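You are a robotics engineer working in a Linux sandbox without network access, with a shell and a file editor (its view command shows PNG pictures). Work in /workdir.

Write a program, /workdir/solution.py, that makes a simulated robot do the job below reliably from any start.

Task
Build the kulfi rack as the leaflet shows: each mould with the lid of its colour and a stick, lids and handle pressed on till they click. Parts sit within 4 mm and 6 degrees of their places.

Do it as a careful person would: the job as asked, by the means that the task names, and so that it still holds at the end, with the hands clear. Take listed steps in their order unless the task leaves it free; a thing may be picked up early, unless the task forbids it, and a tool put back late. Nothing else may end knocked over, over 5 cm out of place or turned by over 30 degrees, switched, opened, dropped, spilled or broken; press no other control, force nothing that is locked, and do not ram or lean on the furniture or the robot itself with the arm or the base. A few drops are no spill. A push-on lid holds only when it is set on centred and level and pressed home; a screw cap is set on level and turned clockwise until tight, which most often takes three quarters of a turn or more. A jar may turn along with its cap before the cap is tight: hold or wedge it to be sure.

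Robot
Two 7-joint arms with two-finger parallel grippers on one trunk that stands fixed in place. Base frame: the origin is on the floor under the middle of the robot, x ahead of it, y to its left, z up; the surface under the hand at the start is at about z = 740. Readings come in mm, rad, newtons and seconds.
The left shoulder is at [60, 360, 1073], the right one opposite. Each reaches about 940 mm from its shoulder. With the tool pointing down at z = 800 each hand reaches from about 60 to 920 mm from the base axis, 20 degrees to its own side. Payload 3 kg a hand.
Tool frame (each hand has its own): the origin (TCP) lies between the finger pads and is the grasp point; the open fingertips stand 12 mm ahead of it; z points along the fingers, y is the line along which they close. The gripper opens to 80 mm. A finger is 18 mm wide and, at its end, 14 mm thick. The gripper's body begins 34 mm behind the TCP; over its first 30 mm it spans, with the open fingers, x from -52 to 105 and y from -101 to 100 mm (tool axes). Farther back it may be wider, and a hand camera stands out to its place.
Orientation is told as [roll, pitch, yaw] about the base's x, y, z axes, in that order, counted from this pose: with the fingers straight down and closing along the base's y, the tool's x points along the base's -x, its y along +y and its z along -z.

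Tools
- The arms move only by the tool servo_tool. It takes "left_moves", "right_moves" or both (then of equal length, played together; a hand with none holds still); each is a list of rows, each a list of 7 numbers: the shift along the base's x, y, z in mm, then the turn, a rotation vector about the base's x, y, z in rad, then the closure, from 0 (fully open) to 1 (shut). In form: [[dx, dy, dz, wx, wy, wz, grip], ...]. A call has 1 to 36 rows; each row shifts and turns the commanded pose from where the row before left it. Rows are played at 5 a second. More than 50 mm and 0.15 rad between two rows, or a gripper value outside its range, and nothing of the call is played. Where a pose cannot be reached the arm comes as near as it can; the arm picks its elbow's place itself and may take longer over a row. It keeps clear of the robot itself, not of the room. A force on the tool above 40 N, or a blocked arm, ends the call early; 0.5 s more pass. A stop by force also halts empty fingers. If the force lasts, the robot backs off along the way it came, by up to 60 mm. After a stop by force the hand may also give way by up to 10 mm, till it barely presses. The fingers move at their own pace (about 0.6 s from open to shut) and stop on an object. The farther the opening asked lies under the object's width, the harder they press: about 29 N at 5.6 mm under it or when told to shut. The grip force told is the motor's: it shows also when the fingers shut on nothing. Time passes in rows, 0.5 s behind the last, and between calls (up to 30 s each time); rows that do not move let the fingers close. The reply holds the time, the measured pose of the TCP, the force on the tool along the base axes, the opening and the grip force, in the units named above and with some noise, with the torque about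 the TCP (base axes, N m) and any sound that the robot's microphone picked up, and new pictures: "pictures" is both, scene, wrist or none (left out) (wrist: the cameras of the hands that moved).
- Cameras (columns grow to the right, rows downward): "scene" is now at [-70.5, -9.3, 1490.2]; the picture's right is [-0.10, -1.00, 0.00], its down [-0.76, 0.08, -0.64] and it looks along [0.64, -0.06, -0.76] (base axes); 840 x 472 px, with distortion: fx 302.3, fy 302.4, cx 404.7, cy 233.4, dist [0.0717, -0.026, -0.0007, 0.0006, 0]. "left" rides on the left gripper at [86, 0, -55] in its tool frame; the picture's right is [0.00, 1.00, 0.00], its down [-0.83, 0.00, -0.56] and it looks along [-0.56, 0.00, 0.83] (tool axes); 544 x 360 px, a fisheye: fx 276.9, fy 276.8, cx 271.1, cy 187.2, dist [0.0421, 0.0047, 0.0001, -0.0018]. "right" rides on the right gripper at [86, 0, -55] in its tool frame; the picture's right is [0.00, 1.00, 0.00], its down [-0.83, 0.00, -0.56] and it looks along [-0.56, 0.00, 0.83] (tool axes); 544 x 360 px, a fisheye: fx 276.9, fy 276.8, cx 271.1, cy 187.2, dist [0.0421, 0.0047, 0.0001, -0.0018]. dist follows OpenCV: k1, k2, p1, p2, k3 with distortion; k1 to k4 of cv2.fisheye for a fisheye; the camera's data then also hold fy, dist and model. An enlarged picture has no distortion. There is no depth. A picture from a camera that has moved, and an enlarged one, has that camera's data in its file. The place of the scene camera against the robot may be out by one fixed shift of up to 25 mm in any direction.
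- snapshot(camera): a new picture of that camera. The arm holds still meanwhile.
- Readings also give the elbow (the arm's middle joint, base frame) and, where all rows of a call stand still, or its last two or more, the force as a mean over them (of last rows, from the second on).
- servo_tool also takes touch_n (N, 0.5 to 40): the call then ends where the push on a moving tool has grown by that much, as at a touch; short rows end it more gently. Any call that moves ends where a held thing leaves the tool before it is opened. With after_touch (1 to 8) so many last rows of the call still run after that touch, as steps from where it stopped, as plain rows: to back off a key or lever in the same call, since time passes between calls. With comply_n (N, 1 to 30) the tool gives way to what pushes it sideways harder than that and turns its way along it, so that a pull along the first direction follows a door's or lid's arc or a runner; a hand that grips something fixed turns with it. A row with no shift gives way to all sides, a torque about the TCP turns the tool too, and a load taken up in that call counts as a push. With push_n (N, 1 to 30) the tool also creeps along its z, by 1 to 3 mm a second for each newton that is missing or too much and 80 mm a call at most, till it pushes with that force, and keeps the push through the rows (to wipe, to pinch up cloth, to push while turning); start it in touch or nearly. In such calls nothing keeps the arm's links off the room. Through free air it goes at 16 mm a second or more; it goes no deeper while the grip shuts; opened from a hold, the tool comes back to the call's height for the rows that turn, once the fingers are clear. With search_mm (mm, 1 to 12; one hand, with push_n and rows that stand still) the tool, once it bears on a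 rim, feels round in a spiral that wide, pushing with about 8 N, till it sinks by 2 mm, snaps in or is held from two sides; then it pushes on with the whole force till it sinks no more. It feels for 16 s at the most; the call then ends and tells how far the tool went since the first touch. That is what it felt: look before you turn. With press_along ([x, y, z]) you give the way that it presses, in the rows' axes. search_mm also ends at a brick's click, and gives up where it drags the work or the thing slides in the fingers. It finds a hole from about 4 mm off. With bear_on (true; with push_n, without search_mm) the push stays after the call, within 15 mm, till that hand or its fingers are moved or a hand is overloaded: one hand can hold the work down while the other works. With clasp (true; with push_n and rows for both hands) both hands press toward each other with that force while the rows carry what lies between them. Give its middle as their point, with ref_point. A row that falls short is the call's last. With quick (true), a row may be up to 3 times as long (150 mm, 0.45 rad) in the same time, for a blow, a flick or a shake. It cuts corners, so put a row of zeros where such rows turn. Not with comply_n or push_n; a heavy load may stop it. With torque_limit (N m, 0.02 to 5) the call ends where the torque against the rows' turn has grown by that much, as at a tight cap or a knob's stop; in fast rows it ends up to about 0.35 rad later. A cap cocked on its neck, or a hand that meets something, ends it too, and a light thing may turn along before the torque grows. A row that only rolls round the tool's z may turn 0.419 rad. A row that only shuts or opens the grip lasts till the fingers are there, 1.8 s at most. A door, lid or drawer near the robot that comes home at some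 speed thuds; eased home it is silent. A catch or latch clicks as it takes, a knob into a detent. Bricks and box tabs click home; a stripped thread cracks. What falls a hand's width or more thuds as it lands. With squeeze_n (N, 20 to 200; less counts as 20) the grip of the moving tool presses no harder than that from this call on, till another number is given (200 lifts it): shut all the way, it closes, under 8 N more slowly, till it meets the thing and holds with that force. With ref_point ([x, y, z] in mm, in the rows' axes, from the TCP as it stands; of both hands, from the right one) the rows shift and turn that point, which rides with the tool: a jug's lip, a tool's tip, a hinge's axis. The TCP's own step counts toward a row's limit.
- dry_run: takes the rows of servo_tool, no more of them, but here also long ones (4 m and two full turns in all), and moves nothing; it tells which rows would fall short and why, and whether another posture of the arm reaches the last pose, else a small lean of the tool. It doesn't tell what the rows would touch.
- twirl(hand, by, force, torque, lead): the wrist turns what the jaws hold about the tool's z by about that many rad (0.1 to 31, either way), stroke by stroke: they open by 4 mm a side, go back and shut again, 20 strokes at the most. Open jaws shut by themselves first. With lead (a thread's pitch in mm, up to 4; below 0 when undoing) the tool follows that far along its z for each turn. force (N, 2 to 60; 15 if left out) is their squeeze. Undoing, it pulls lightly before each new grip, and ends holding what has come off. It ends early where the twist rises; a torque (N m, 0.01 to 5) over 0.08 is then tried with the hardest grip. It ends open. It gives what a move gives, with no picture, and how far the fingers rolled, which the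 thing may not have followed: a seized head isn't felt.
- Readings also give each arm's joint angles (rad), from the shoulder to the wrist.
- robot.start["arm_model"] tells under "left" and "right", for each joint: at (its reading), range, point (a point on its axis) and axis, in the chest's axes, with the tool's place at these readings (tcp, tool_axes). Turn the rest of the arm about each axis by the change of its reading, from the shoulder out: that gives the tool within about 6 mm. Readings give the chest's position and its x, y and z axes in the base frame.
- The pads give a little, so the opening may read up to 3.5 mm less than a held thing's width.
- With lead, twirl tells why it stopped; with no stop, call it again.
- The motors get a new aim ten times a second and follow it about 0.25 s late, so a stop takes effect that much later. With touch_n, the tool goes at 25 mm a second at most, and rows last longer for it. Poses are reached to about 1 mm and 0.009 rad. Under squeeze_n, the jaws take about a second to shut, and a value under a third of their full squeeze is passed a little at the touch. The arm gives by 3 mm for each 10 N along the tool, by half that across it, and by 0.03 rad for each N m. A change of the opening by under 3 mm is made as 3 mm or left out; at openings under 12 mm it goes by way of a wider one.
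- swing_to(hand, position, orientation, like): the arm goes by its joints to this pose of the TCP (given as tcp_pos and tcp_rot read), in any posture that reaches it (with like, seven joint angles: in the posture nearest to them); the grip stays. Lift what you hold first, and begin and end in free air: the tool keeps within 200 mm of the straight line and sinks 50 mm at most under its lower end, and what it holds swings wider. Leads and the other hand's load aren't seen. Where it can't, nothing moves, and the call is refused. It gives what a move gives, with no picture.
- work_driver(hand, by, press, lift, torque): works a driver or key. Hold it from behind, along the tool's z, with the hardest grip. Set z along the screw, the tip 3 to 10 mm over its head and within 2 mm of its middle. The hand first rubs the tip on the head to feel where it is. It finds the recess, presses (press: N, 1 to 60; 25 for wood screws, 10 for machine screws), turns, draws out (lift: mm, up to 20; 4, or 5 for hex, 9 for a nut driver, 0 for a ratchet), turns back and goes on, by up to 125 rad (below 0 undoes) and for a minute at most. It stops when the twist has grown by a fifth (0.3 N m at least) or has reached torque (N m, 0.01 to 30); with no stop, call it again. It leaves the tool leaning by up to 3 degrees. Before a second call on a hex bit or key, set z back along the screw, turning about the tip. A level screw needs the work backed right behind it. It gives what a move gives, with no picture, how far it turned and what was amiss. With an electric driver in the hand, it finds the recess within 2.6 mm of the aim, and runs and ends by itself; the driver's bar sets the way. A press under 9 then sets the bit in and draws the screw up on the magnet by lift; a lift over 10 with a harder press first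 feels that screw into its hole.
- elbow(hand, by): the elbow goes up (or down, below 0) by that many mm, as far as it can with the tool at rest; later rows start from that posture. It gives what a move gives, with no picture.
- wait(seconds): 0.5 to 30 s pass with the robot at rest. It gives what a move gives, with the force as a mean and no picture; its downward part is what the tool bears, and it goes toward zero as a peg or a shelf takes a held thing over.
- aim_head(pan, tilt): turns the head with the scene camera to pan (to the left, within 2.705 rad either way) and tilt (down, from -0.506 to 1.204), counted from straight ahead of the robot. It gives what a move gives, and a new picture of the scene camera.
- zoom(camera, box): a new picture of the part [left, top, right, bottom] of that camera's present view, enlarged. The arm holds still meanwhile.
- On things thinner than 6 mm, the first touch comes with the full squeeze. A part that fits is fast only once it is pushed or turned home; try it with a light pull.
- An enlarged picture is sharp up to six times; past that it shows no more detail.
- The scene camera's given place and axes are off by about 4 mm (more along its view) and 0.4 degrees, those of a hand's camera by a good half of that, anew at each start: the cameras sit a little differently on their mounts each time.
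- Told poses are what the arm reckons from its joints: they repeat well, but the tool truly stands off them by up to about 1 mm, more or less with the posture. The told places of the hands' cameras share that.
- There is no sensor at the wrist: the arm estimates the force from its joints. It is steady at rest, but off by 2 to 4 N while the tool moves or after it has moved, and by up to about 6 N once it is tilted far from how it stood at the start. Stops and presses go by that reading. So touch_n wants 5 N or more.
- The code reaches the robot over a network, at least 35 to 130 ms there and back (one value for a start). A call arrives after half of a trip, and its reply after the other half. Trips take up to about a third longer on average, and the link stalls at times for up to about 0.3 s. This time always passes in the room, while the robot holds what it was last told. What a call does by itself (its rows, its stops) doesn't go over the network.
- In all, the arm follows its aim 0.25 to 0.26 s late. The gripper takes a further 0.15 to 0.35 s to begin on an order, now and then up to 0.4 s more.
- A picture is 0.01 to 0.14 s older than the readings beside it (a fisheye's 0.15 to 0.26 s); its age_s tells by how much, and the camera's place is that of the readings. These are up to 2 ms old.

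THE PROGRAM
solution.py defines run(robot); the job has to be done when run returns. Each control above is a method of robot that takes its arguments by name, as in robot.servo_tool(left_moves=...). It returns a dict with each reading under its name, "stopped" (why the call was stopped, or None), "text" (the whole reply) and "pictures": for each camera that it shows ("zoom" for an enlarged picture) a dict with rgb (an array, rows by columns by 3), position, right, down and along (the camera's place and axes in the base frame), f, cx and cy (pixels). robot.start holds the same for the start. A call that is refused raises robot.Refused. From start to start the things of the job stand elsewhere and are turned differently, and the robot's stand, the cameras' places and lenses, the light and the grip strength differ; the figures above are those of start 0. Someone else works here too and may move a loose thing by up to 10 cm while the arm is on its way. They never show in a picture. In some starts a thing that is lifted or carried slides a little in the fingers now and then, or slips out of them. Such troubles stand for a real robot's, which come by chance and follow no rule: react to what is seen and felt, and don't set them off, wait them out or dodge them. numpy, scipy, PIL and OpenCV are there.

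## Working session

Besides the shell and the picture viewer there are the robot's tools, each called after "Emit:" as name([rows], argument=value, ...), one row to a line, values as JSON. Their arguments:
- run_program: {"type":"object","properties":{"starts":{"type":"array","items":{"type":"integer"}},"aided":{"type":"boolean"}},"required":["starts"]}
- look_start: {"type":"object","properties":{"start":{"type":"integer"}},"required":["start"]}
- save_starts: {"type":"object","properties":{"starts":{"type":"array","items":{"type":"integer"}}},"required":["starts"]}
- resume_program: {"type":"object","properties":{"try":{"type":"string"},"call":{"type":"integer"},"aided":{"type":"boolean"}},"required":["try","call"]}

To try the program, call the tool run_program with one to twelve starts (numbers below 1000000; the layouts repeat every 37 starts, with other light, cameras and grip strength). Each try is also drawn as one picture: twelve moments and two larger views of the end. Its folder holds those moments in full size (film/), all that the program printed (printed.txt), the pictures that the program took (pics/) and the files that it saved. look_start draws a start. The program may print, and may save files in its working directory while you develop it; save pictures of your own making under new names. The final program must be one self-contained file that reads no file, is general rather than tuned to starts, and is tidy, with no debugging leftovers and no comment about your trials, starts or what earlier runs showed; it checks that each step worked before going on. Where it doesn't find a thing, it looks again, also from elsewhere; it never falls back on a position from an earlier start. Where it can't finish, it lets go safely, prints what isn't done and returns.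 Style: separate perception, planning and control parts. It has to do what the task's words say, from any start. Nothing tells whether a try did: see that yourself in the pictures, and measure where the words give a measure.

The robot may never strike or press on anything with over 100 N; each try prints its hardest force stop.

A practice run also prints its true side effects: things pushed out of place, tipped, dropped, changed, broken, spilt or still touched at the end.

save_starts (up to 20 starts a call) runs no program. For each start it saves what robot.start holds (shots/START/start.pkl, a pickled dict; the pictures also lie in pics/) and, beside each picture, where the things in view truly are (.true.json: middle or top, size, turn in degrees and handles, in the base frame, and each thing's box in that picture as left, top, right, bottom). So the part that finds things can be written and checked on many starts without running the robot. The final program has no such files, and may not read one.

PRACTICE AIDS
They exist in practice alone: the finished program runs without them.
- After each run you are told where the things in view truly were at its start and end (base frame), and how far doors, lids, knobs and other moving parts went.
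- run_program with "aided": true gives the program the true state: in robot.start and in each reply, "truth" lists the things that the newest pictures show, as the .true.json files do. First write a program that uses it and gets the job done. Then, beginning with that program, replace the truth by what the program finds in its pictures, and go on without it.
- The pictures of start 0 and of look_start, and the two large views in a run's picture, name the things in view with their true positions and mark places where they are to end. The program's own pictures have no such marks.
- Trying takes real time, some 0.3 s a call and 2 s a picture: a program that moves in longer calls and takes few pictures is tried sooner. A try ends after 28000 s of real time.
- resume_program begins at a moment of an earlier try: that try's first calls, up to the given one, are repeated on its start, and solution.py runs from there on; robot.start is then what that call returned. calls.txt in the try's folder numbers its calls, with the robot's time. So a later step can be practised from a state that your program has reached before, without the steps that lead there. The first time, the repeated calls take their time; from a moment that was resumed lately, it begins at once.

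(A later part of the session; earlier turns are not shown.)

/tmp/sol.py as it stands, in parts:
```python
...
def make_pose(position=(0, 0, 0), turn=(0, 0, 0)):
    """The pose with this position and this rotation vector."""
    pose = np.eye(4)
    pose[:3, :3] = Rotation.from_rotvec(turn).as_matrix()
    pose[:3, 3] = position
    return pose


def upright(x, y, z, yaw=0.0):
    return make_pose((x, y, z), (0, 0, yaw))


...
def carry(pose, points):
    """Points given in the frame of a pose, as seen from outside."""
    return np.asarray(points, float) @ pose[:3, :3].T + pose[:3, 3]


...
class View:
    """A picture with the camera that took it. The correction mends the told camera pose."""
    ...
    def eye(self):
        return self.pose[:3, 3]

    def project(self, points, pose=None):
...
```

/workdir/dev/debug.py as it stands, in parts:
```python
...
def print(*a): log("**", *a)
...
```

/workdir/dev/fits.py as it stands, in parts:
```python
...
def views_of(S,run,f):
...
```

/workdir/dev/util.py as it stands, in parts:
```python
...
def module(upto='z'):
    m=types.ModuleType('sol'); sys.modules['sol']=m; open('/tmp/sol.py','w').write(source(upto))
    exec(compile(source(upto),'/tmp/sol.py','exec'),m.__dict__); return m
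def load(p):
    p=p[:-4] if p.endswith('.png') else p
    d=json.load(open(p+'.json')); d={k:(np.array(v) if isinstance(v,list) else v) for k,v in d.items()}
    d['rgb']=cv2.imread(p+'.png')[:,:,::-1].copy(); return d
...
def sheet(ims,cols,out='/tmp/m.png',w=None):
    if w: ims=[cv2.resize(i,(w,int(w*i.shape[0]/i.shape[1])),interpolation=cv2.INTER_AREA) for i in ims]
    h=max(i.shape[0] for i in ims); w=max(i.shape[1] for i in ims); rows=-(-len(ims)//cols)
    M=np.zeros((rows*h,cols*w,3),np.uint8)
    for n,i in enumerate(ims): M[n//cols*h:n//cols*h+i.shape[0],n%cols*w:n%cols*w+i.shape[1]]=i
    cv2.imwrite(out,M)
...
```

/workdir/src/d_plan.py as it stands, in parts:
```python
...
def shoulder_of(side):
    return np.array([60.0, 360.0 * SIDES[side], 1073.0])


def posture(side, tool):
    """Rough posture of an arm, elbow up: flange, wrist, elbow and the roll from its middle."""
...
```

View /tmp/m.png

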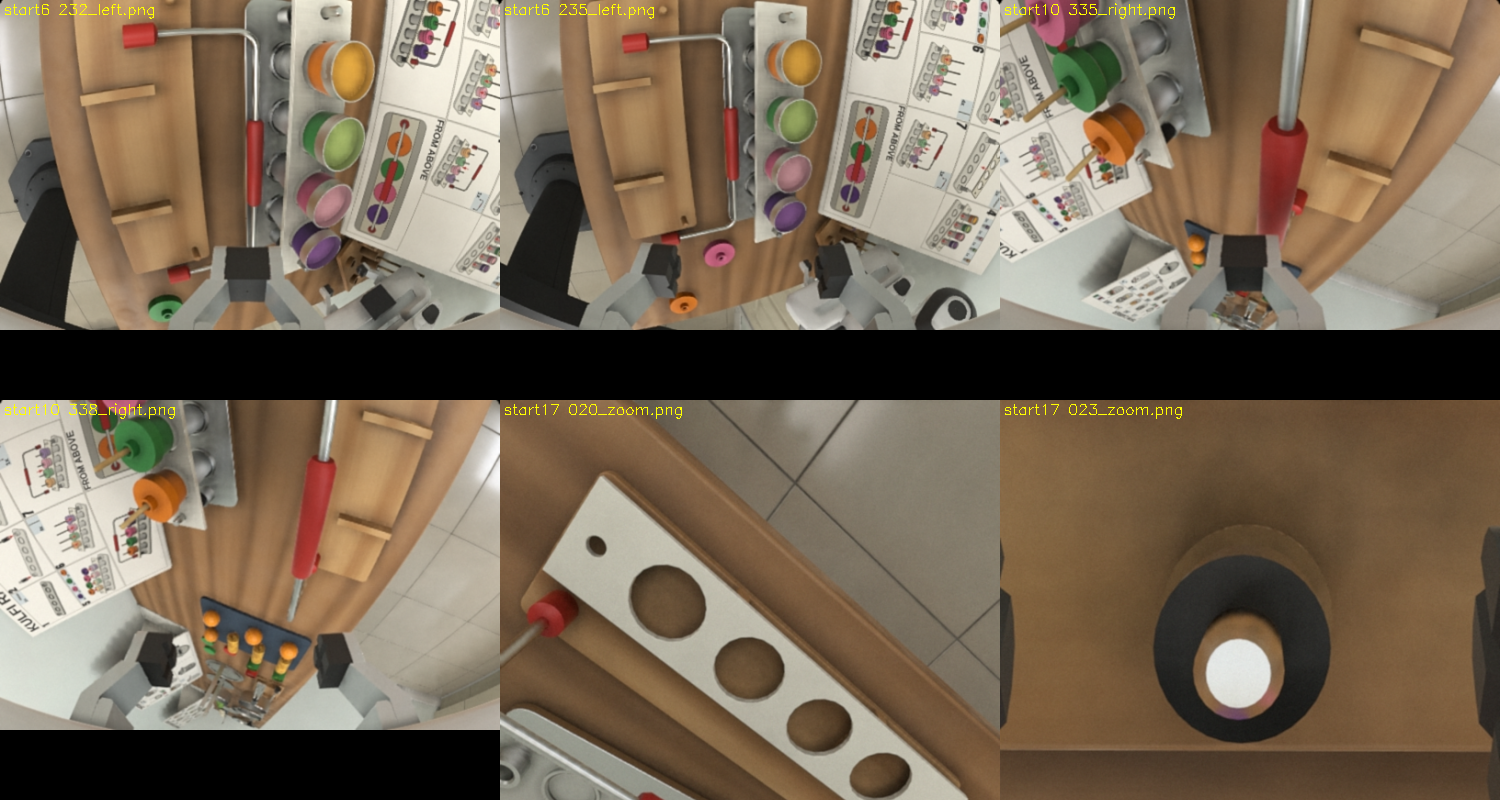

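```bash
cd /workdir/dev; cat > t12.py <<'E'
from util import *; import pickle
from scipy.spatial.transform import Rotation as R
S=module('d'); AM=pickle.load(open('/workdir/shots/2/start.pkl','rb'))['arm_model']
def fk(side,q):
    m=AM[side]; T=np.eye(4); P=[]
    for p,a,at,x in zip(m['point'],m['axis'],m['at'],q):
        P.append(S.carry(T,p)+(0,0,1073)); T=T@S.make_pose(p)@S.make_pose(turn=np.array(a)*(x-at))@S.make_pose(-np.array(p))
    return P
if __name__=='__main__':
  rows=[]
  for r in sorted(glob.glob('/workdir/runs/018*')):
    for n,h,p,rot,q,e,tq,ff in pickle.load(open(r+'/joints.pkl','rb')):
        T=S.make_pose(p); T[:3,:3]=R.from_euler('xyz',rot).as_matrix(); T=T@S.FINGERS_DOWN
        fl,w,el,roll=S.posture(h,T); P=fk(h,q)
        rows.append((int(r.split('start')[1]),n,h=='left',np.linalg.norm(P[4]-w),P[4][2]-w[2],np.linalg.norm(el-e),np.degrees(roll),np.linalg.norm(w-S.shoulder_of(h)),np.linalg.norm(P[4]-S.shoulder_of(h)),*np.degrees(q),*p))
  A=np.array(rows); np.set_printoptions(precision=0)
  for s in np.unique(A[:,0]):
    B=A[A[:,0]==s]; print(int(s),'wrist err',np.percentile(B[:,3],[50,90,100]),'dz',B[:,4].min().round(),'elbow err',np.percentile(B[:,5],[50,90,100]))
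  B=A[(A[:,0]==6)&(A[:,1]>95)&(A[:,1]<156)&(A[:,2]==0)]; print(B[:,1:])
  B=A[(A[:,0]==17)&(A[:,1]>19)&(A[:,1]<27)]; print(B[:,1:])
  B=A[(A[:,0]==8)][::14]; print(B[:,1:])
E
python3 t12.py; cd ..; python3 - <<'E'
import pickle,glob,numpy as np
np.set_printoptions(precision=1,suppress=True)
for r in sorted(glob.glob('runs/01[678]*')):
    try: F=pickle.load(open(r+'/fits.pkl','rb'))
    except: continue
    for i,f in enumerate(F):
        if f['freedom'][1][4]>0.1:
            d=(f['pose']-f['before'])[:3,3]; a=np.degrees(np.arccos(np.clip(f['pose'][:3,2]@f['before'][:3,2],-1,1)))
            if np.linalg.norm(d)>3 or a>2.5 or f['q']<0.5: print(r[5:],i,f['name'],d,'ang %.1f q %.2f'%(a,f['q']),f['truth'] and f['truth']['tilt'])
E
```

```text
6 wrist err [ 44. 169. 173.] dz -30.0 elbow err [133. 213. 403.]
7 wrist err [ 15. 173. 175.] dz -29.0 elbow err [ 42. 160. 396.]
8 wrist err [ 34.  56. 176.] dz -37.0 elbow err [102. 185. 344.]
9 wrist err [47. 78. 97.] dz -27.0 elbow err [189. 308. 356.]
10 wrist err [ 26.  55. 131.] dz -12.0 elbow err [ 58. 123. 154.]
13 wrist err [26. 29. 30.] dz -0.0 elbow err [119. 137. 142.]
15 wrist err [24. 42. 91.] dz -12.0 elbow err [ 65. 105. 137.]
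16 wrist err [40. 56. 72.] dz -14.0 elbow err [121. 208. 356.]
17 wrist err [ 22.  94. 107.] dz -23.0 elbow err [ 45. 231. 320.]
18 wrist err [29. 71. 85.] dz -17.0 elbow err [ 73. 277. 378.]
19 wrist err [32. 71. 89.] dz -18.0 elbow err [118. 277. 358.]
20 wrist err [26. 27. 27.] dz -0.0 elbow err [119. 124. 125.]
[[  96.    0.   48.   -1.  216.   21.  622.  637.  -17.   75.   77.   83.  -73.   80.  -35.  665.   12.  885.]
 [  98.    0.   80.    0.  403.   -6.  368.  398. -136.   82.  135.  140.  -48.  111.   15.  310. -560. 1150.]
 [ 149.    0.   63.   10.  325.   67.  226.  263. -110.   68.  114.  165.  -70.   77.  -70.  375. -325.  948.]
 [ 150.    0.   52.    8.  192.   79.  199.  227. -124.   45.  124.  171.  -62.   49.  -89.  360. -304.  921.]
 [ 152.    0.  146.   29.   58.   76.  235.  353. -134.  -14.  164.  149. -164.   -5.   -8.  326. -194.  797.]
 [ 153.    0.  143.   28.   61.   73.  240.  354. -133.  -15.  163.  149. -164.   -4.   -9.  323. -190.  794.]
 [ 154.    0.  139.   26.   63.   68.  246.  353. -132.  -15.  164.  149. -164.   -3.   -9.  323. -188.  792.]]
[[  20.    0.   20.    8.   11.   -7.  414.  429.   27.   27.    4.  134.  -85.   50.  -26.  517. -197.  788.]
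 [  21.    0.   19.    7.   11.   -7.  414.  428.   27.   27.    4.  134.  -85.   50.  -26.  517. -197.  788.]
 [  22.    0.   19.    7.   11.   -7.  414.  428.   27.   27.    4.  134.  -85.   50.  -26.  517. -197.  788.]
 [  23.    0.   19.    9.   11.   -1.  398.  413.   26.   19.    5.  137.  -80.   50.  -32.  517. -197.  835.]
 [  24.    0.    6.    0.    7.  -31.  702.  702.   29.   58.    4.   52.  -12.  118.  -11.  600.  -82.  915.]
 [  25.    0.    2.   -1.   11.  -40.  719.  719.   28.   72.    3.   27.   -6.  130.   -4.  609.  -71.  915.]
 [  26.    0.    1.   -1.    2.  -41.  719.  719.   29.   69.   -1.   32.   -2.  128.   -3.  608.  -70.  915.]]
[[   1.    1.   40.   -0.  187.    6.  367.  375.    5.  -54.  -32.  145.  -25.   85.  -13.  310.  560. 1150.]
 [  25.    0.   28.  -10.  104.   39.  657.  658.   -4.   63.   42.   75.  -21.   48.  -66.  732.    7.  835.]
 [  42.    0.   52.   18.   57. -118.  297.  339.  -50.   13.   47.  151.  -93.   15.  107.  474. -318.  836.]
 [  59.    0.   44.  -15.  185.   81.  598.  603.  -26.   61.   60.   93.  -36.   63.  -97.  649.  -82.  852.]
 [  81.    1.    5.   -1.   17.   -1.  599.  599.   24.   40.   -7.   94.    6.   46.  -49.  713.  150.  846.]
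 [  98.    1.    9.    1.   15.  -84.  648.  649.   21.   53.    5.   78.  -21.   40. -122.  766.   61.  816.]
 [ 115.    1.   10.    1.   25. -106.  661.  662.    6.   56.   10.   73.  -16.   46. -145.  811.  196.  815.]
 [ 132.    1.   16.    1.   30. -123.  692.  694.    9.   67.   15.   58.  -25.   37. -158.  863.  108.  817.]
 [ 149.    0.  176.  -36.   50.  105.  378.  262. -136.  -30.  143.  165.  -37.  -31.   35.  390. -283.  756.]
 [ 166.    0.   44.   -4.  112.  -38.  329.  339.  -98.  -26.  142.  151.   36.   27.  -36.  350. -163.  755.]
 [ 183.    0.   48.   11.  170.   53.  450.  479. -140.  -47.  133.  124.   79.   45. -130.  585. -435.  755.]
 [ 200.    0.   75.   -0.  196.   -7.  363.  399.  -94.  -41.  131.  140.   72.   31.  -88.  451. -175.  754.]
 [ 217.    0.   53.    1.  183.   -1.  423.  442. -102.  -37.  112.  132.   52.   45.  -79.  565. -283.  865.]
 [ 234.    0.   54.   -0.  185.    1.  394.  414.  -99.  -35.  109.  137.   52.   43.  -83.  539. -309.  866.]
 [ 251.    0.   56.    0.  185.   -3.  367.  388.  -96.  -34.  104.  142.   53.   42.  -79.  514. -334.  865.]
 [ 268.    0.   51.   -0.  181.    0.  343.  361.  -81.  -32.   85.  147.   47.   47.  -79.  489. -360.  913.]
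 [ 287.    1.   20.    3.   14.  -46.  484.  488.   29.   26.    3.  122.  -24.    8.  -78.  595.   -5.  881.]
 [ 302.    1.   18.    2.   26.  -44.  570.  573.   28.   36.    8.  101.  -23.   18.  -77.  652.  -83.  905.]]
017_start0 6 post 1 [ 2.   2.2 -0.3] ang 1.4 q 0.70 1
017_start0 27 green mould [1.4 1.9 1.8] ang 0.5 q 0.65 0
017_start2 56 stick 3 [2.4 2.8 0.1] ang 1.8 q 0.68 0
017_start2 62 handle [-1.5 -0.2  0.7] ang 0.6 q 0.42 None
017_start3 66 handle [-0.3 -0.3 -0.1] ang 0.3 q 0.46 None
018_start10 27 green mould [-1.5 -1.8  2. ] ang 1.1 q 0.58 0
018_start10 39 orange lid [-0.5 -0.5  0.3] ang 2.5 q 0.59 2
018_start15 70 handle [0.8 1.5 0.8] ang 0.7 q 0.44 None
018_start17 6 post 1 [0. 0. 0.] ang 0.0 q 0.00 0
018_start18 62 handle [-0.5  0.2  0.2] ang 0.2 q 0.45 None
018_start19 18 deck [-0.9  0.8 -3.7] ang 3.0 q 0.62 3
018_start19 66 handle [-0.7 -0.2  0.4] ang 0.9 q 0.46 None
018_start6 18 deck [-0.1  0.1 -4.6] ang 2.3 q 0.63 3
018_start7 40 green lid [0. 0. 0.] ang 0.0 q 0.00 0
018_start8 73 handle [1.1 1.9 0.1] ang 1.0 q 0.49 None
018_start9 73 handle [1.1 1.4 0.5] ang 0.9 q 0.44 None
```

```bash
cd /workdir; for s in 8 9 15 16 18 19; do echo == $s; grep -A40 "STEP handle" runs/018_start$s/log.txt | grep "height\|pressed\|check\|heard\|above" | cut -c7-190; done; for s in 8 9 10 16; do echo == $s; grep "\*\* check\|heard\|height\|pressed" runs/018_start$s/log.txt | grep "\*\*" | sed 's/.*\*\* //' | awk '{ if ($1=="height") printf "h%.1f ", $NF; else if ($1=="pressed") printf "p%s ", $2;  else if ($1=="heard") printf "%s ", $3; else printf "%s%s|", $2,$3 }'; echo; done
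```

```text
== 8
** height 1.8880360305431623
   #299 l 8 {'touch_n': 20} [650.9 -81.7 907.4] [  24.5    5.4 -130.1] F [-6.7  5.3 15.4] gap 15.3 heard: snap
** pressed 20 0.7880360305431395 heard: snap
** pressed 28 -2.011963969456815 heard: snap
** pressed 34 -2.011963969456815 heard: snap
** heard heard: snap
** check handle 0.62 [-0.4 -0.5  0.2] 0.3
== 9
** height 2.844023517115602
   #303 l 8 {'touch_n': 20} [665.9  34.9 907.9] [  24.2    5.6 -132.6] F [-0.8  0.3  1.1] gap 15.1 heard: snap stopped in row 8 (left hand): TOUCH
** pressed 20 1.2440235171155791 heard: snap
** pressed 28 1.1440235171155564 heard: snap
** pressed 34 -3.155976482884398 heard: snap
** heard heard: snap
** check handle 0.62 [-0.1  0.3 -0.1] 0.4
== 15
** height 3.352427826046778
** height after search 2.55242782604671
   #292 l 8 {'touch_n': 20} [643.  -29.4 907.1] [  25.1    6.9 -131.3] F [-2.4 -2.9  0.5] gap 15.3 heard: snap stopped in row 8 (left hand): TOUCH
** pressed 20 1.3524278260467781 heard: snap
** pressed 28 1.3524278260467781 heard: snap
** pressed 34 -0.6475721739532219 heard: snap
** heard heard: snap
** check handle 0.63 [-0.1 -0.1 -0.1] 0.4
== 16
** height 1.9295178272534486
   #302 l 8 {'touch_n': 20} [574.7  27.6 907.4] [ 24.   -6.5 -93.3] F [ 0.7 -1.  -0.1] gap 15.3 heard: snap stopped in row 8 (left hand): TOUCH
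** pressed 20 0.5295178272534713 heard: snap
** pressed 28 0.5295178272534713 heard: snap
** pressed 34 0.029517827253471296 heard: snap
** heard heard: snap
** check handle 0.59 [-0.3  1.6  1. ] 0.2
== 18
** height 2.5639133288074163
** pressed 20 1.9639133288073936 
   #262 l 10 {'touch_n': 28} [666.   31.5 904.6] [  25.1    6.5 -131.6] F [-6.2  1.9 33.6] gap 15.4 heard: snap
** pressed 28 -1.7360866711925382 heard: snap
** pressed 34 -1.7360866711925382 heard: snap
** heard heard: snap
** check handle 0.65 [-0.7  0.1  0.2] 0.3
== 19
** height 2.6191302958492315
   #273 l 8 {'touch_n': 20} [691.  -10.8 907.4] [  24.6    7.4 -139.9] F [0.4 0.1 0. ] gap 15.4 heard: snap stopped in row 8 (left hand): TOUCH
** pressed 20 1.5191302958492088 heard: snap
** pressed 28 1.419130295849186 heard: snap
** pressed 34 -1.180869704150723 heard: snap
** heard heard: snap
** check handle 0.68 [0.9 0.1 0.2] 0.3
== 8
h-0.5 post1|h-0.2 post2|h-0.1 deck0.78|h-0.1 orangemould|h0.3 greenmould|h-0.3 pinkmould|h0.5 purplemould|h1.3 p20 snap orangelid|h2.3 p20 snap greenlid|h0.6 p20 snap pinklid|h1.7 p20 snap purplelid|h0.7 stick1|h0.6 stick2|h0.7 stick3|h0.3 stick4|h1.9 p20 p28 p34 snap handle0.62|
== 9
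h0.1 post1|h0.3 post2|h0.3 deck0.76|h0.4 orangemould|h0.2 greenmould|h0.2 pinkmould|h-0.1 purplemould|h1.4 p20 snap orangelid|h1.3 p20 snap greenlid|h0.8 p20 snap pinklid|h1.6 p20 snap purplelid|h1.0 stick1|h0.5 stick2|h-0.2 stick3|h0.0 stick4|h2.8 p20 p28 p34 snap handle0.62|
== 10
h-0.5 post1|h-0.2 post2|h0.3 deck0.81|h1.3 orangemould|h2.0 greenmould|h0.3 pinkmould|h1.0 purplemould|h5.2 h1.6 p20 snap orangelid|h5.4 h0.8 p20 snap greenlid|h1.6 p20 snap pinklid|h1.7 p20 snap purplelid|h1.0 stick1|h-0.2 stick2|h-0.3 stick3|h0.1 stick4|
== 16
h0.6 post1|h-0.1 post2|h-0.1 deck0.78|h0.4 orangemould|h0.0 greenmould|h0.5 pinkmould|h0.1 purplemould|h1.9 p20 snap orangelid|h1.7 p20 snap greenlid|h1.1 p20 snap pinklid|h1.5 p20 snap purplelid|h0.5 stick1|h0.1 stick2|h0.7 stick3|h-0.2 stick4|h1.9 p20 p28 p34 snap handle0.59|
```

```bash
cd /workdir/dev; cat > t13.py <<'E'
from fits import *
S=module()
def rect(v,frame,us,vs,z,k=2.4):
    U,V=np.meshgrid(np.arange(us[0],us[1],1/k),np.arange(vs[1],vs[0],-1/k)); P=S.carry(frame,np.stack([U,V,U*0],-1)); P[...,2]=z
    im=cv2.remap(v.rgb[:,:,::-1].astype(np.uint8),v.project(P).astype(np.float32),None,cv2.INTER_CUBIC)
    for u in range(-200,201,20):
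        x=int((u-us[0])*k); cv2.line(im,(x,0),(x,8),(0,255,255),1); cv2.putText(im,str(u),(x-10,20),0,0.35,(0,255,255),1)
        y=int((vs[1]-u)*k); cv2.line(im,(0,y),(8,y),(0,255,255),1); cv2.putText(im,str(u),(10,y+4),0,0.35,(0,255,255),1)
    return im
run='/workdir/runs/018_start6'; F=pickle.load(open(run+'/fits.pkl','rb'))
deck=[f for f in F if f['name']=='deck' and f['freedom'][1][0]==13][0]['pose']
f=F[-1]; v0=views_of(S,run,f)[0]; corr=np.linalg.inv(v0.told)@v0.pose
v=S.View(load(run+'/pics/235_left'),corr)
ims=[rect(v,deck,(-160,160),(-60,90),z,2.3) for z in (748,760)]
run='/workdir/runs/018_start16'; F=pickle.load(open(run+'/fits.pkl','rb'))
P=[f['pose'][:3,3] for f in F if 'post' in f['name'] and f['freedom'][1][0]==13]; d=P[1]-P[0]; H=S.upright(*(P[0]+P[1])/2,np.arctan2(d[1],d[0]))
for f in [f for f in F if 'stick' in f['name'] and f['freedom'][1][0]==13][::3]:
    ims.append(rect(views_of(S,run,f)[0],H,(-160,160),(-60,90),748,2.3))
for n in ('006_zoom','007_zoom'):
    v=S.View(load(run+'/pics/'+n)); ims.append(rect(v,H,(-160,160),(-60,90),748,2.3))
sheet(ims,2)
E
python3 t13.py
```

```text
(no output)
```

View /tmp/m.png

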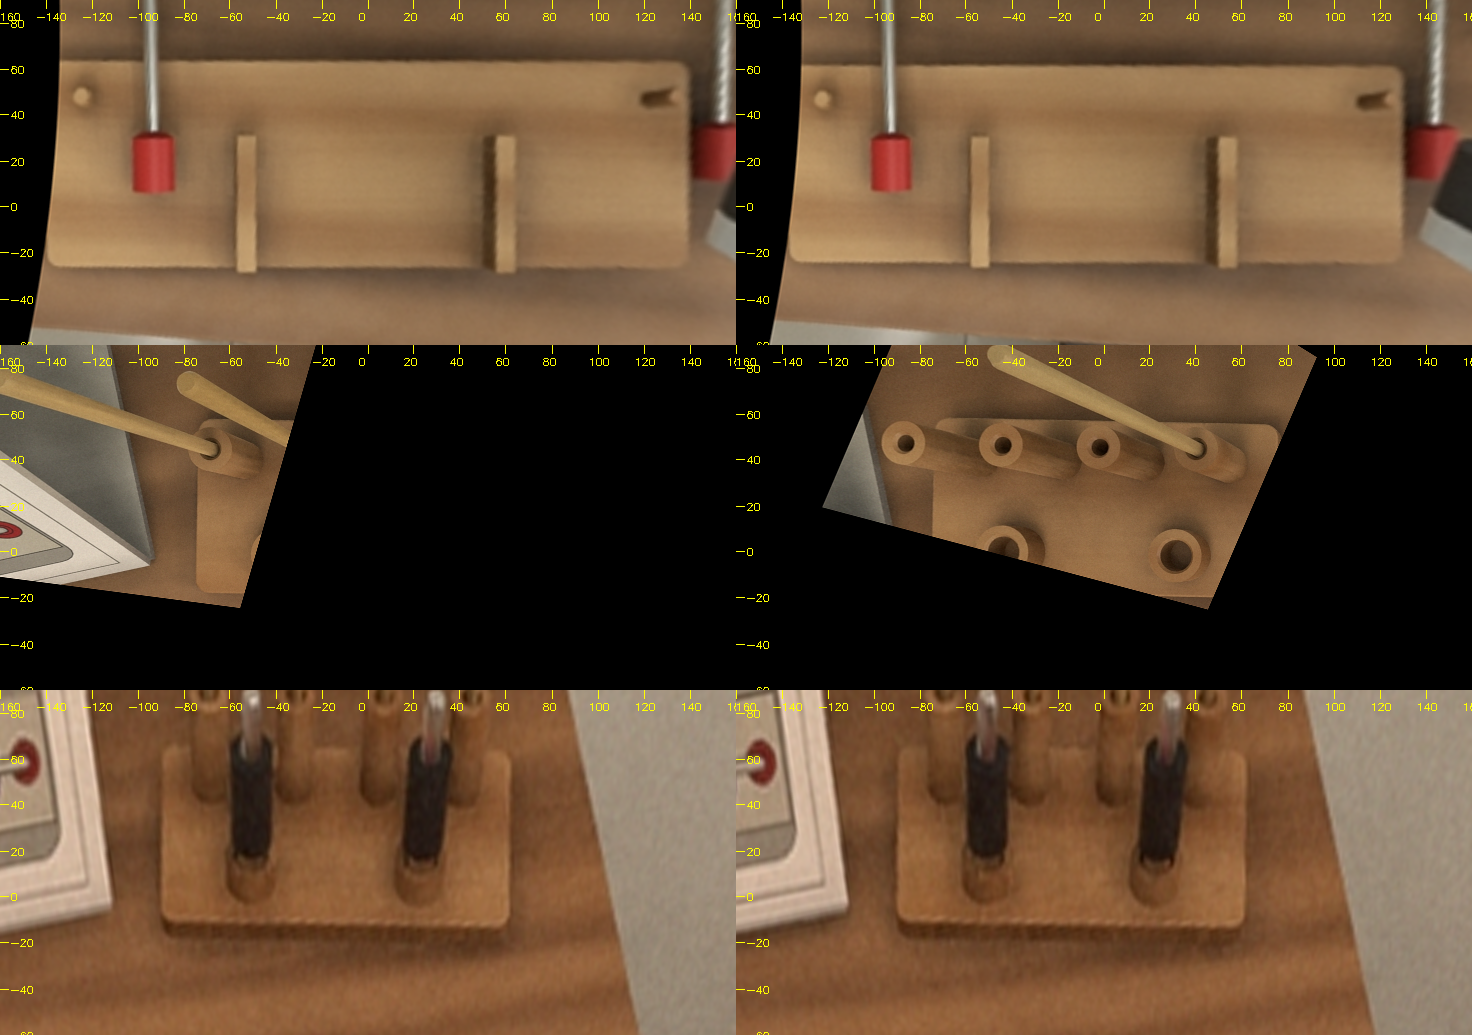

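```bash
cd /workdir; ls; ls dev src; wc -l src/*.py; cat build.sh; cat src/a_geometry.py
```

```text
__pycache__
build.sh
dev
mont.py
pics
runs
shots
solution.py
src
start0
tab.py
dev:
cal.json
debug.py
dims.py
fits.py
last.py
leaf.json
leaf37.json
lib0.py
lib1.py
rect.py
scene.json
t10.py
t11.py
t12.py
t13.py
t2.py
t3.py
t4.py
t5.py
t6.py
t7.py
t8.py
t9.py
t_cal.py
util.py
x_dry.py
x_skip.py

src:
a_geometry.py
b_fit.py
c_find.py
d_plan.py
e_control.py
f_job.py
  284 src/a_geometry.py
  262 src/b_fit.py
  140 src/c_find.py
  227 src/d_plan.py
  132 src/e_control.py
  314 src/f_job.py
 1359 total
#!/bin/bash
# ./build.sh [debug [extra files]]
cd /workdir; cat src/*.py > solution.py
if [ "$1" = debug ]; then cat dev/debug.py "${@:2}" >> solution.py; fi
python3 -m py_compile solution.py && wc -l solution.py
"""Builds the kulfi rack: posts, deck, moulds, lids, sticks and handle, in the leaflet's order.

The file has five parts: geometry (shapes of the parts and of the hand), perception (finding and
measuring parts in pictures), planning (choosing arm, grasp and path), control (moving one arm)
and the job itself. Lengths are in mm and angles in rad; poses are 4 x 4 matrices.
"""
import itertools
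from dataclasses import dataclass, field, replace

import cv2
import numpy as np
from scipy import ndimage
from scipy.optimize import least_squares
from scipy.spatial import cKDTree
from scipy.spatial.transform import Rotation

# ======================================================================================
# Geometry
# ======================================================================================

TABLE = 740.0
UP = np.array([0.0, 0.0, 1.0])
DEG = np.pi / 180


def make_pose(position=(0, 0, 0), turn=(0, 0, 0)):
    """The pose with this position and this rotation vector."""
    pose = np.eye(4)
    pose[:3, :3] = Rotation.from_rotvec(turn).as_matrix()
    pose[:3, 3] = position
    return pose


def upright(x, y, z, yaw=0.0):
    return make_pose((x, y, z), (0, 0, yaw))


def shifted(pose, shift):
    return make_pose(shift) @ pose


def carry(pose, points):
    """Points given in the frame of a pose, as seen from outside."""
    return np.asarray(points, float) @ pose[:3, :3].T + pose[:3, 3]


def inside_frame(pose, points):
    """Points given from outside, as seen in the frame of a pose."""
    return (np.asarray(points, float) - pose[:3, 3]) @ pose[:3, :3]


def yaw_of(pose):
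    return np.arctan2(pose[1, 0], pose[0, 0])


def lean_of(pose):
    return np.arccos(np.clip(pose[2, 2], -1, 1))


def wrap(angle):
    return (angle + np.pi) % (2 * np.pi) - np.pi


def unit(vectors):
    return vectors / (np.linalg.norm(vectors, axis=-1, keepdims=True) + 1e-9)


def circle(radius, z, spacing, centre=(0, 0)):
    """Points and tangents round a level circle."""
    a = np.linspace(0, 2 * np.pi, max(14, int(2 * np.pi * radius / spacing)), endpoint=False)
    points = np.c_[centre[0] + radius * np.cos(a), centre[1] + radius * np.sin(a), a * 0 + z]
    return points, np.c_[-np.sin(a), np.cos(a), a * 0]


def segment(start, end, spacing):
    """Points and tangents along a straight line, without its ends."""
    start, along = np.asarray(start, float), np.subtract(end, start)
    count = max(2, int(np.linalg.norm(along) / spacing))
    steps = (np.arange(count)[:, None] + 0.5) / count
    return start + steps * along, np.tile(unit(along), (count, 1))


class Lathe:
    """A solid of revolution. Wall and bore are lists of (z, radius); rims show as edges."""

    def __init__(self, wall, rims=(), bore=None, at=(0, 0, 0), turn=(0, 0, 0), outline=True):
        self.wall, self.rims, self.outline = np.array(wall, float), rims, outline
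        self.bore = None if bore is None else np.array(bore, float)
        self.pose = make_pose(at, turn)

    def curves(self, eye, spacing):
        found = [circle(r, z, spacing) for z, r in self.rims]
        bearing, distance = np.arctan2(eye[1], eye[0]), np.hypot(eye[0], eye[1]) + 1e-6
        for (z0, r0), (z1, r1) in zip(self.wall, self.wall[1:]):
            if not self.outline or z1 - z0 < 4:
                continue
            cosine = (r0 + (r1 - r0) * (eye[2] - z0) / (z1 - z0)) / distance
            if abs(cosine) < 0.95:
                for a in bearing + np.array([-1, 1]) * np.arccos(cosine):
                    c, s = np.cos(a), np.sin(a)
                    found.append(segment((r0 * c, r0 * s, z0), (r1 * c, r1 * s, z1), spacing))
        return found

    def contains(self, points):
        radius, z = np.hypot(points[..., 0], points[..., 1]), points[..., 2]
        within = (z > self.wall[0, 0] + 0.1) & (z < self.wall[-1, 0] - 0.1)
        within &= radius < np.interp(z, *self.wall.T) - 0.1
        if self.bore is not None:
            within &= radius > np.interp(z, *self.bore.T) + 0.1
        return within

    def balls(self):
        low, high = self.wall[0, 0], self.wall[-1, 0]
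        levels = np.linspace(low + 1, high - 1, int((high - low) / 9) + 2)
        found = []
        for z, r in zip(levels, np.interp(levels, *self.wall.T)):
            if r < 5:
                found.append([[0, 0, z, r]])
            else:
                ring = circle(r - 1, z, 9)[0][::1 if r > 10 else 2]
                found.append(np.c_[ring, np.ones(len(ring))])
        return np.vstack(found)


class Plate:
    """A flat box from z = 0 up. Holes are (x, radius) along its middle line."""

    def __init__(self, size, corner=0, holes=(), at=(0, 0, 0), turn=(0, 0, 0), underside=True):
        self.half, self.top = np.array(size[:2]) / 2, size[2]
        self.levels = (0, self.top) if underside else (self.top,)
        self.corner, self.holes, self.pose = corner, holes, make_pose(at, turn)

    def curves(self, eye, spacing):
        (a, b), c = self.half, self.corner
        found = []
        for z in self.levels:
            found += [circle(r, z, spacing, (x, 0)) for x, r in self.holes]
            for s in (-1, 1):
                found.append(segment((c - a, s * b, z), (a - c, s * b, z), 2 * spacing))
                found.append(segment((s * a, c - b, z), (s * a, b - c, z), spacing))
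        return found

    def contains(self, points):
        x, y, z = np.moveaxis(points, -1, 0)
        within = (abs(x) < self.half[0] - 0.1) & (abs(y) < self.half[1] - 0.1)
        within &= (z > 0.1) & (z < self.top - 0.1)
        for centre, radius in self.holes:
            within &= np.hypot(x - centre, y) > radius + 0.1
        return within

    def balls(self):
        spacing = np.clip(self.half[1] / 8, 9, 30)
        x, y = np.meshgrid(*[np.linspace(-h, h, int(2 * h / spacing) + 2) for h in self.half])
        top = np.c_[x.ravel(), y.ravel(), np.full(x.size, self.top - 0.5)]
        return np.c_[top, np.full(x.size, 0.5)][self.contains(top * (0.99, 0.99, 1))]


class Shape:
    """A part made of solids. Its edges are sampled at the given spacing."""

    def __init__(self, solids, spacing):
        self.solids, self.spacing = solids, spacing
        clouds = [(solid.pose, solid.balls()) for solid in solids]
        self.balls = np.vstack([np.c_[carry(pose, b[:, :3]), b[:, 3]] for pose, b in clouds])
        self.middle = (self.balls[:, :3].min(0) + self.balls[:, :3].max(0)) / 2
        self.radius = np.linalg.norm(self.balls[:, :3] - self.middle, axis=1).max() + 5
        self.half_length = np.ptp(self.balls[:, 0]) / 2 + 2

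    def edges(self, eye):
        """Points and tangents of the edges as seen from the eye, hidden ones included."""
        points, tangents = [], []
        for solid in self.solids:
            for along, tangent in solid.curves(inside_frame(solid.pose, eye), self.spacing):
                points.append(carry(solid.pose, along))
                tangents.append(tangent @ solid.pose[:3, :3].T)
        return np.vstack(points), np.vstack(tangents)

    def contains(self, points):
        return np.any([s.contains(inside_frame(s.pose, points)) for s in self.solids], axis=0)


PIN_PLACES = (-122.0, 122.0)
MOULD_PLACES = {"orange": -81.0, "green": -27.0, "pink": 27.0, "purple": 81.0}
POST_STANDS = (-36.0, 36.0)
STICK_STANDS = (-54.0, -18.0, 18.0, 54.0)
STICK_ROW = 40.0
ALONG_X = (0, np.pi / 2, 0)


def post_solid(at=(0, 0, 0)):
    wall = [(0, 5.5), (0.6, 6), (16, 6), (16.01, 9), (48, 9), (48.01, 4), (64, 4), (68, 1.5)]
    return Lathe(wall, [(0.3, 5.8), (16, 9), (48, 9)], at=at)


def stick_solid(at=(0, 0, 0)):
    return Lathe([(0, 2.5), (125, 2.5)], [(0, 2.5), (125, 2.5)], at=at)


BASE = Shape(
    [Plate((276, 84, 10), corner=14)]
    + [Lathe([(10, 11), (26, 11)], [(26, 11), (26, 8), (24.5, 6.5)], at=(x, 0, 0),
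             bore=[(24.5, 6.5), (26, 8)]) for x in PIN_PLACES], 2.5)
POST = Shape([post_solid()], 1.5)
DECK = Shape([Plate((272, 54, 3.5), at=(0, 0, 1.5), holes=[(x, 4.7) for x in PIN_PLACES]
                    + [(x, 19.35) for x in MOULD_PLACES.values()])], 3)
MOULD = Shape([Lathe([(0, 14.3), (85, 21)],
                     [(0, 14.3), (56.7, 18.9), (73.2, 20.2), (85, 21), (85, 20.1), (77.5, 19.95)],
                     bore=[(77, -1), (77.1, 20), (85, 20.1)])], 2.5)
LID = Shape([Lathe([(0, 23.5), (12, 23.5), (12.01, 7.5), (19, 7.5)],
                   [(0, 23.5), (12, 23.5), (19, 7.5), (17.1, 3.1)],
                   bore=[(17.1, 3.1), (19, 5)])], 2)
STICK = Shape([stick_solid()], 3)
HANDLE = Shape(
    [Lathe([(0, 8.8), (22, 8.8), (22.01, 3), (92, 3)], [(0, 8.8), (22, 8.8)], at=(x, 0, 0))
     for x in PIN_PLACES]
    + [Lathe([(-115, 3), (-44.51, 3), (-44.5, 7.6), (44.5, 7.6), (44.51, 3), (115, 3)],
             [(-44.5, 7.6), (44.5, 7.6)], at=(0, 0, 103.5), turn=ALONG_X)], 2.5)
HOLDER = Shape(
    [Lathe([(0, 8), (35, 8)], [(35, 8)], at=(x, STICK_ROW, 0)) for x in STICK_STANDS]
    + [Lathe([(0, 10), (10, 10)], [(10, 10)], at=(x, 0, 0)) for x in POST_STANDS], 2.5)
FULL_HOLDER = Shape(HOLDER.solids + [post_solid((x, 0, 0)) for x in POST_STANDS]
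                    + [stick_solid((x, STICK_ROW, 0)) for x in STICK_STANDS], 3)
LEAFLET_LEAN = 29 * DEG
LEAFLET = Shape([Plate((420, 300, 8), turn=(np.pi / 2 - LEAFLET_LEAN, 0, 0), underside=False,
                       at=make_pose(turn=(-LEAFLET_LEAN, 0, 0))[:3, :3] @ (0, 8, 150))], 8)
LEAFLET_PROP = Shape([Plate((420, 265, 2), at=(0, 165, 131), turn=(-1.43, 0, 0))], 50)
WALL = Shape([Plate((1600, 560, 2), at=(0, 0, 280), turn=(np.pi / 2, 0, 0))], 50)


@dataclass
class Thing:
    """Something on the table, with the pose where it was last seen."""
    name: str
    shape: Shape
    pose: np.ndarray
    colour: str = ""

    @property
    def middle(self):
        return carry(self.pose, self.shape.middle)

    def balls(self):
        return np.c_[carry(self.pose, self.shape.balls[:, :3]), self.shape.balls[:, 3]]

    def contains(self, points):
        near = np.linalg.norm(points - self.middle, axis=-1) < self.shape.radius
        near[near] = self.shape.contains(inside_frame(self.pose, points[near]))
        return near


# The hand as boxes in the tool frame, each given by two corners.
HAND_BODY = np.array([
    [(-22, -102, -104), (22, 102, -35)], [(-32, -50, -104), (32, 50, -60)],
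    [(-53, -18, -86), (-20, 18, -44)], [(20, -18, -90), (111, 18, -46)],
    [(-30, -88, -145), (30, 88, -104)], [(-48, -48, -290), (48, 48, -104)]], float)


def finger_boxes(gap):
    inner = gap / 2
    one = np.array([[(-9, inner, -8), (9, inner + 15, 12)],
                    [(-10, inner + 1, -36), (10, inner + 26, -8)]])
    other = one.copy()
    other[:, :, 1] = -one[:, ::-1, 1]
    return np.vstack([one, other])


def box_distance(boxes, points):
    """Distance of each point from the nearest box; below zero inside."""
    over = abs(points[..., None, :] - boxes.mean(1)) - (boxes[:, 1] - boxes[:, 0]) / 2
    return (np.linalg.norm(np.maximum(over, 0), axis=-1) + np.minimum(over.max(-1), 0)).min(-1)


@dataclass
class Fingers:
    """The fingers of a hand, as something that hides parts from a camera."""
    pose: np.ndarray
    gap: float

    def contains(self, points):
        near = np.linalg.norm(points - self.pose[:3, 3], axis=-1) < 80
        near[near] = box_distance(finger_boxes(self.gap), inside_frame(self.pose, points[near])) < 0
        return near
```

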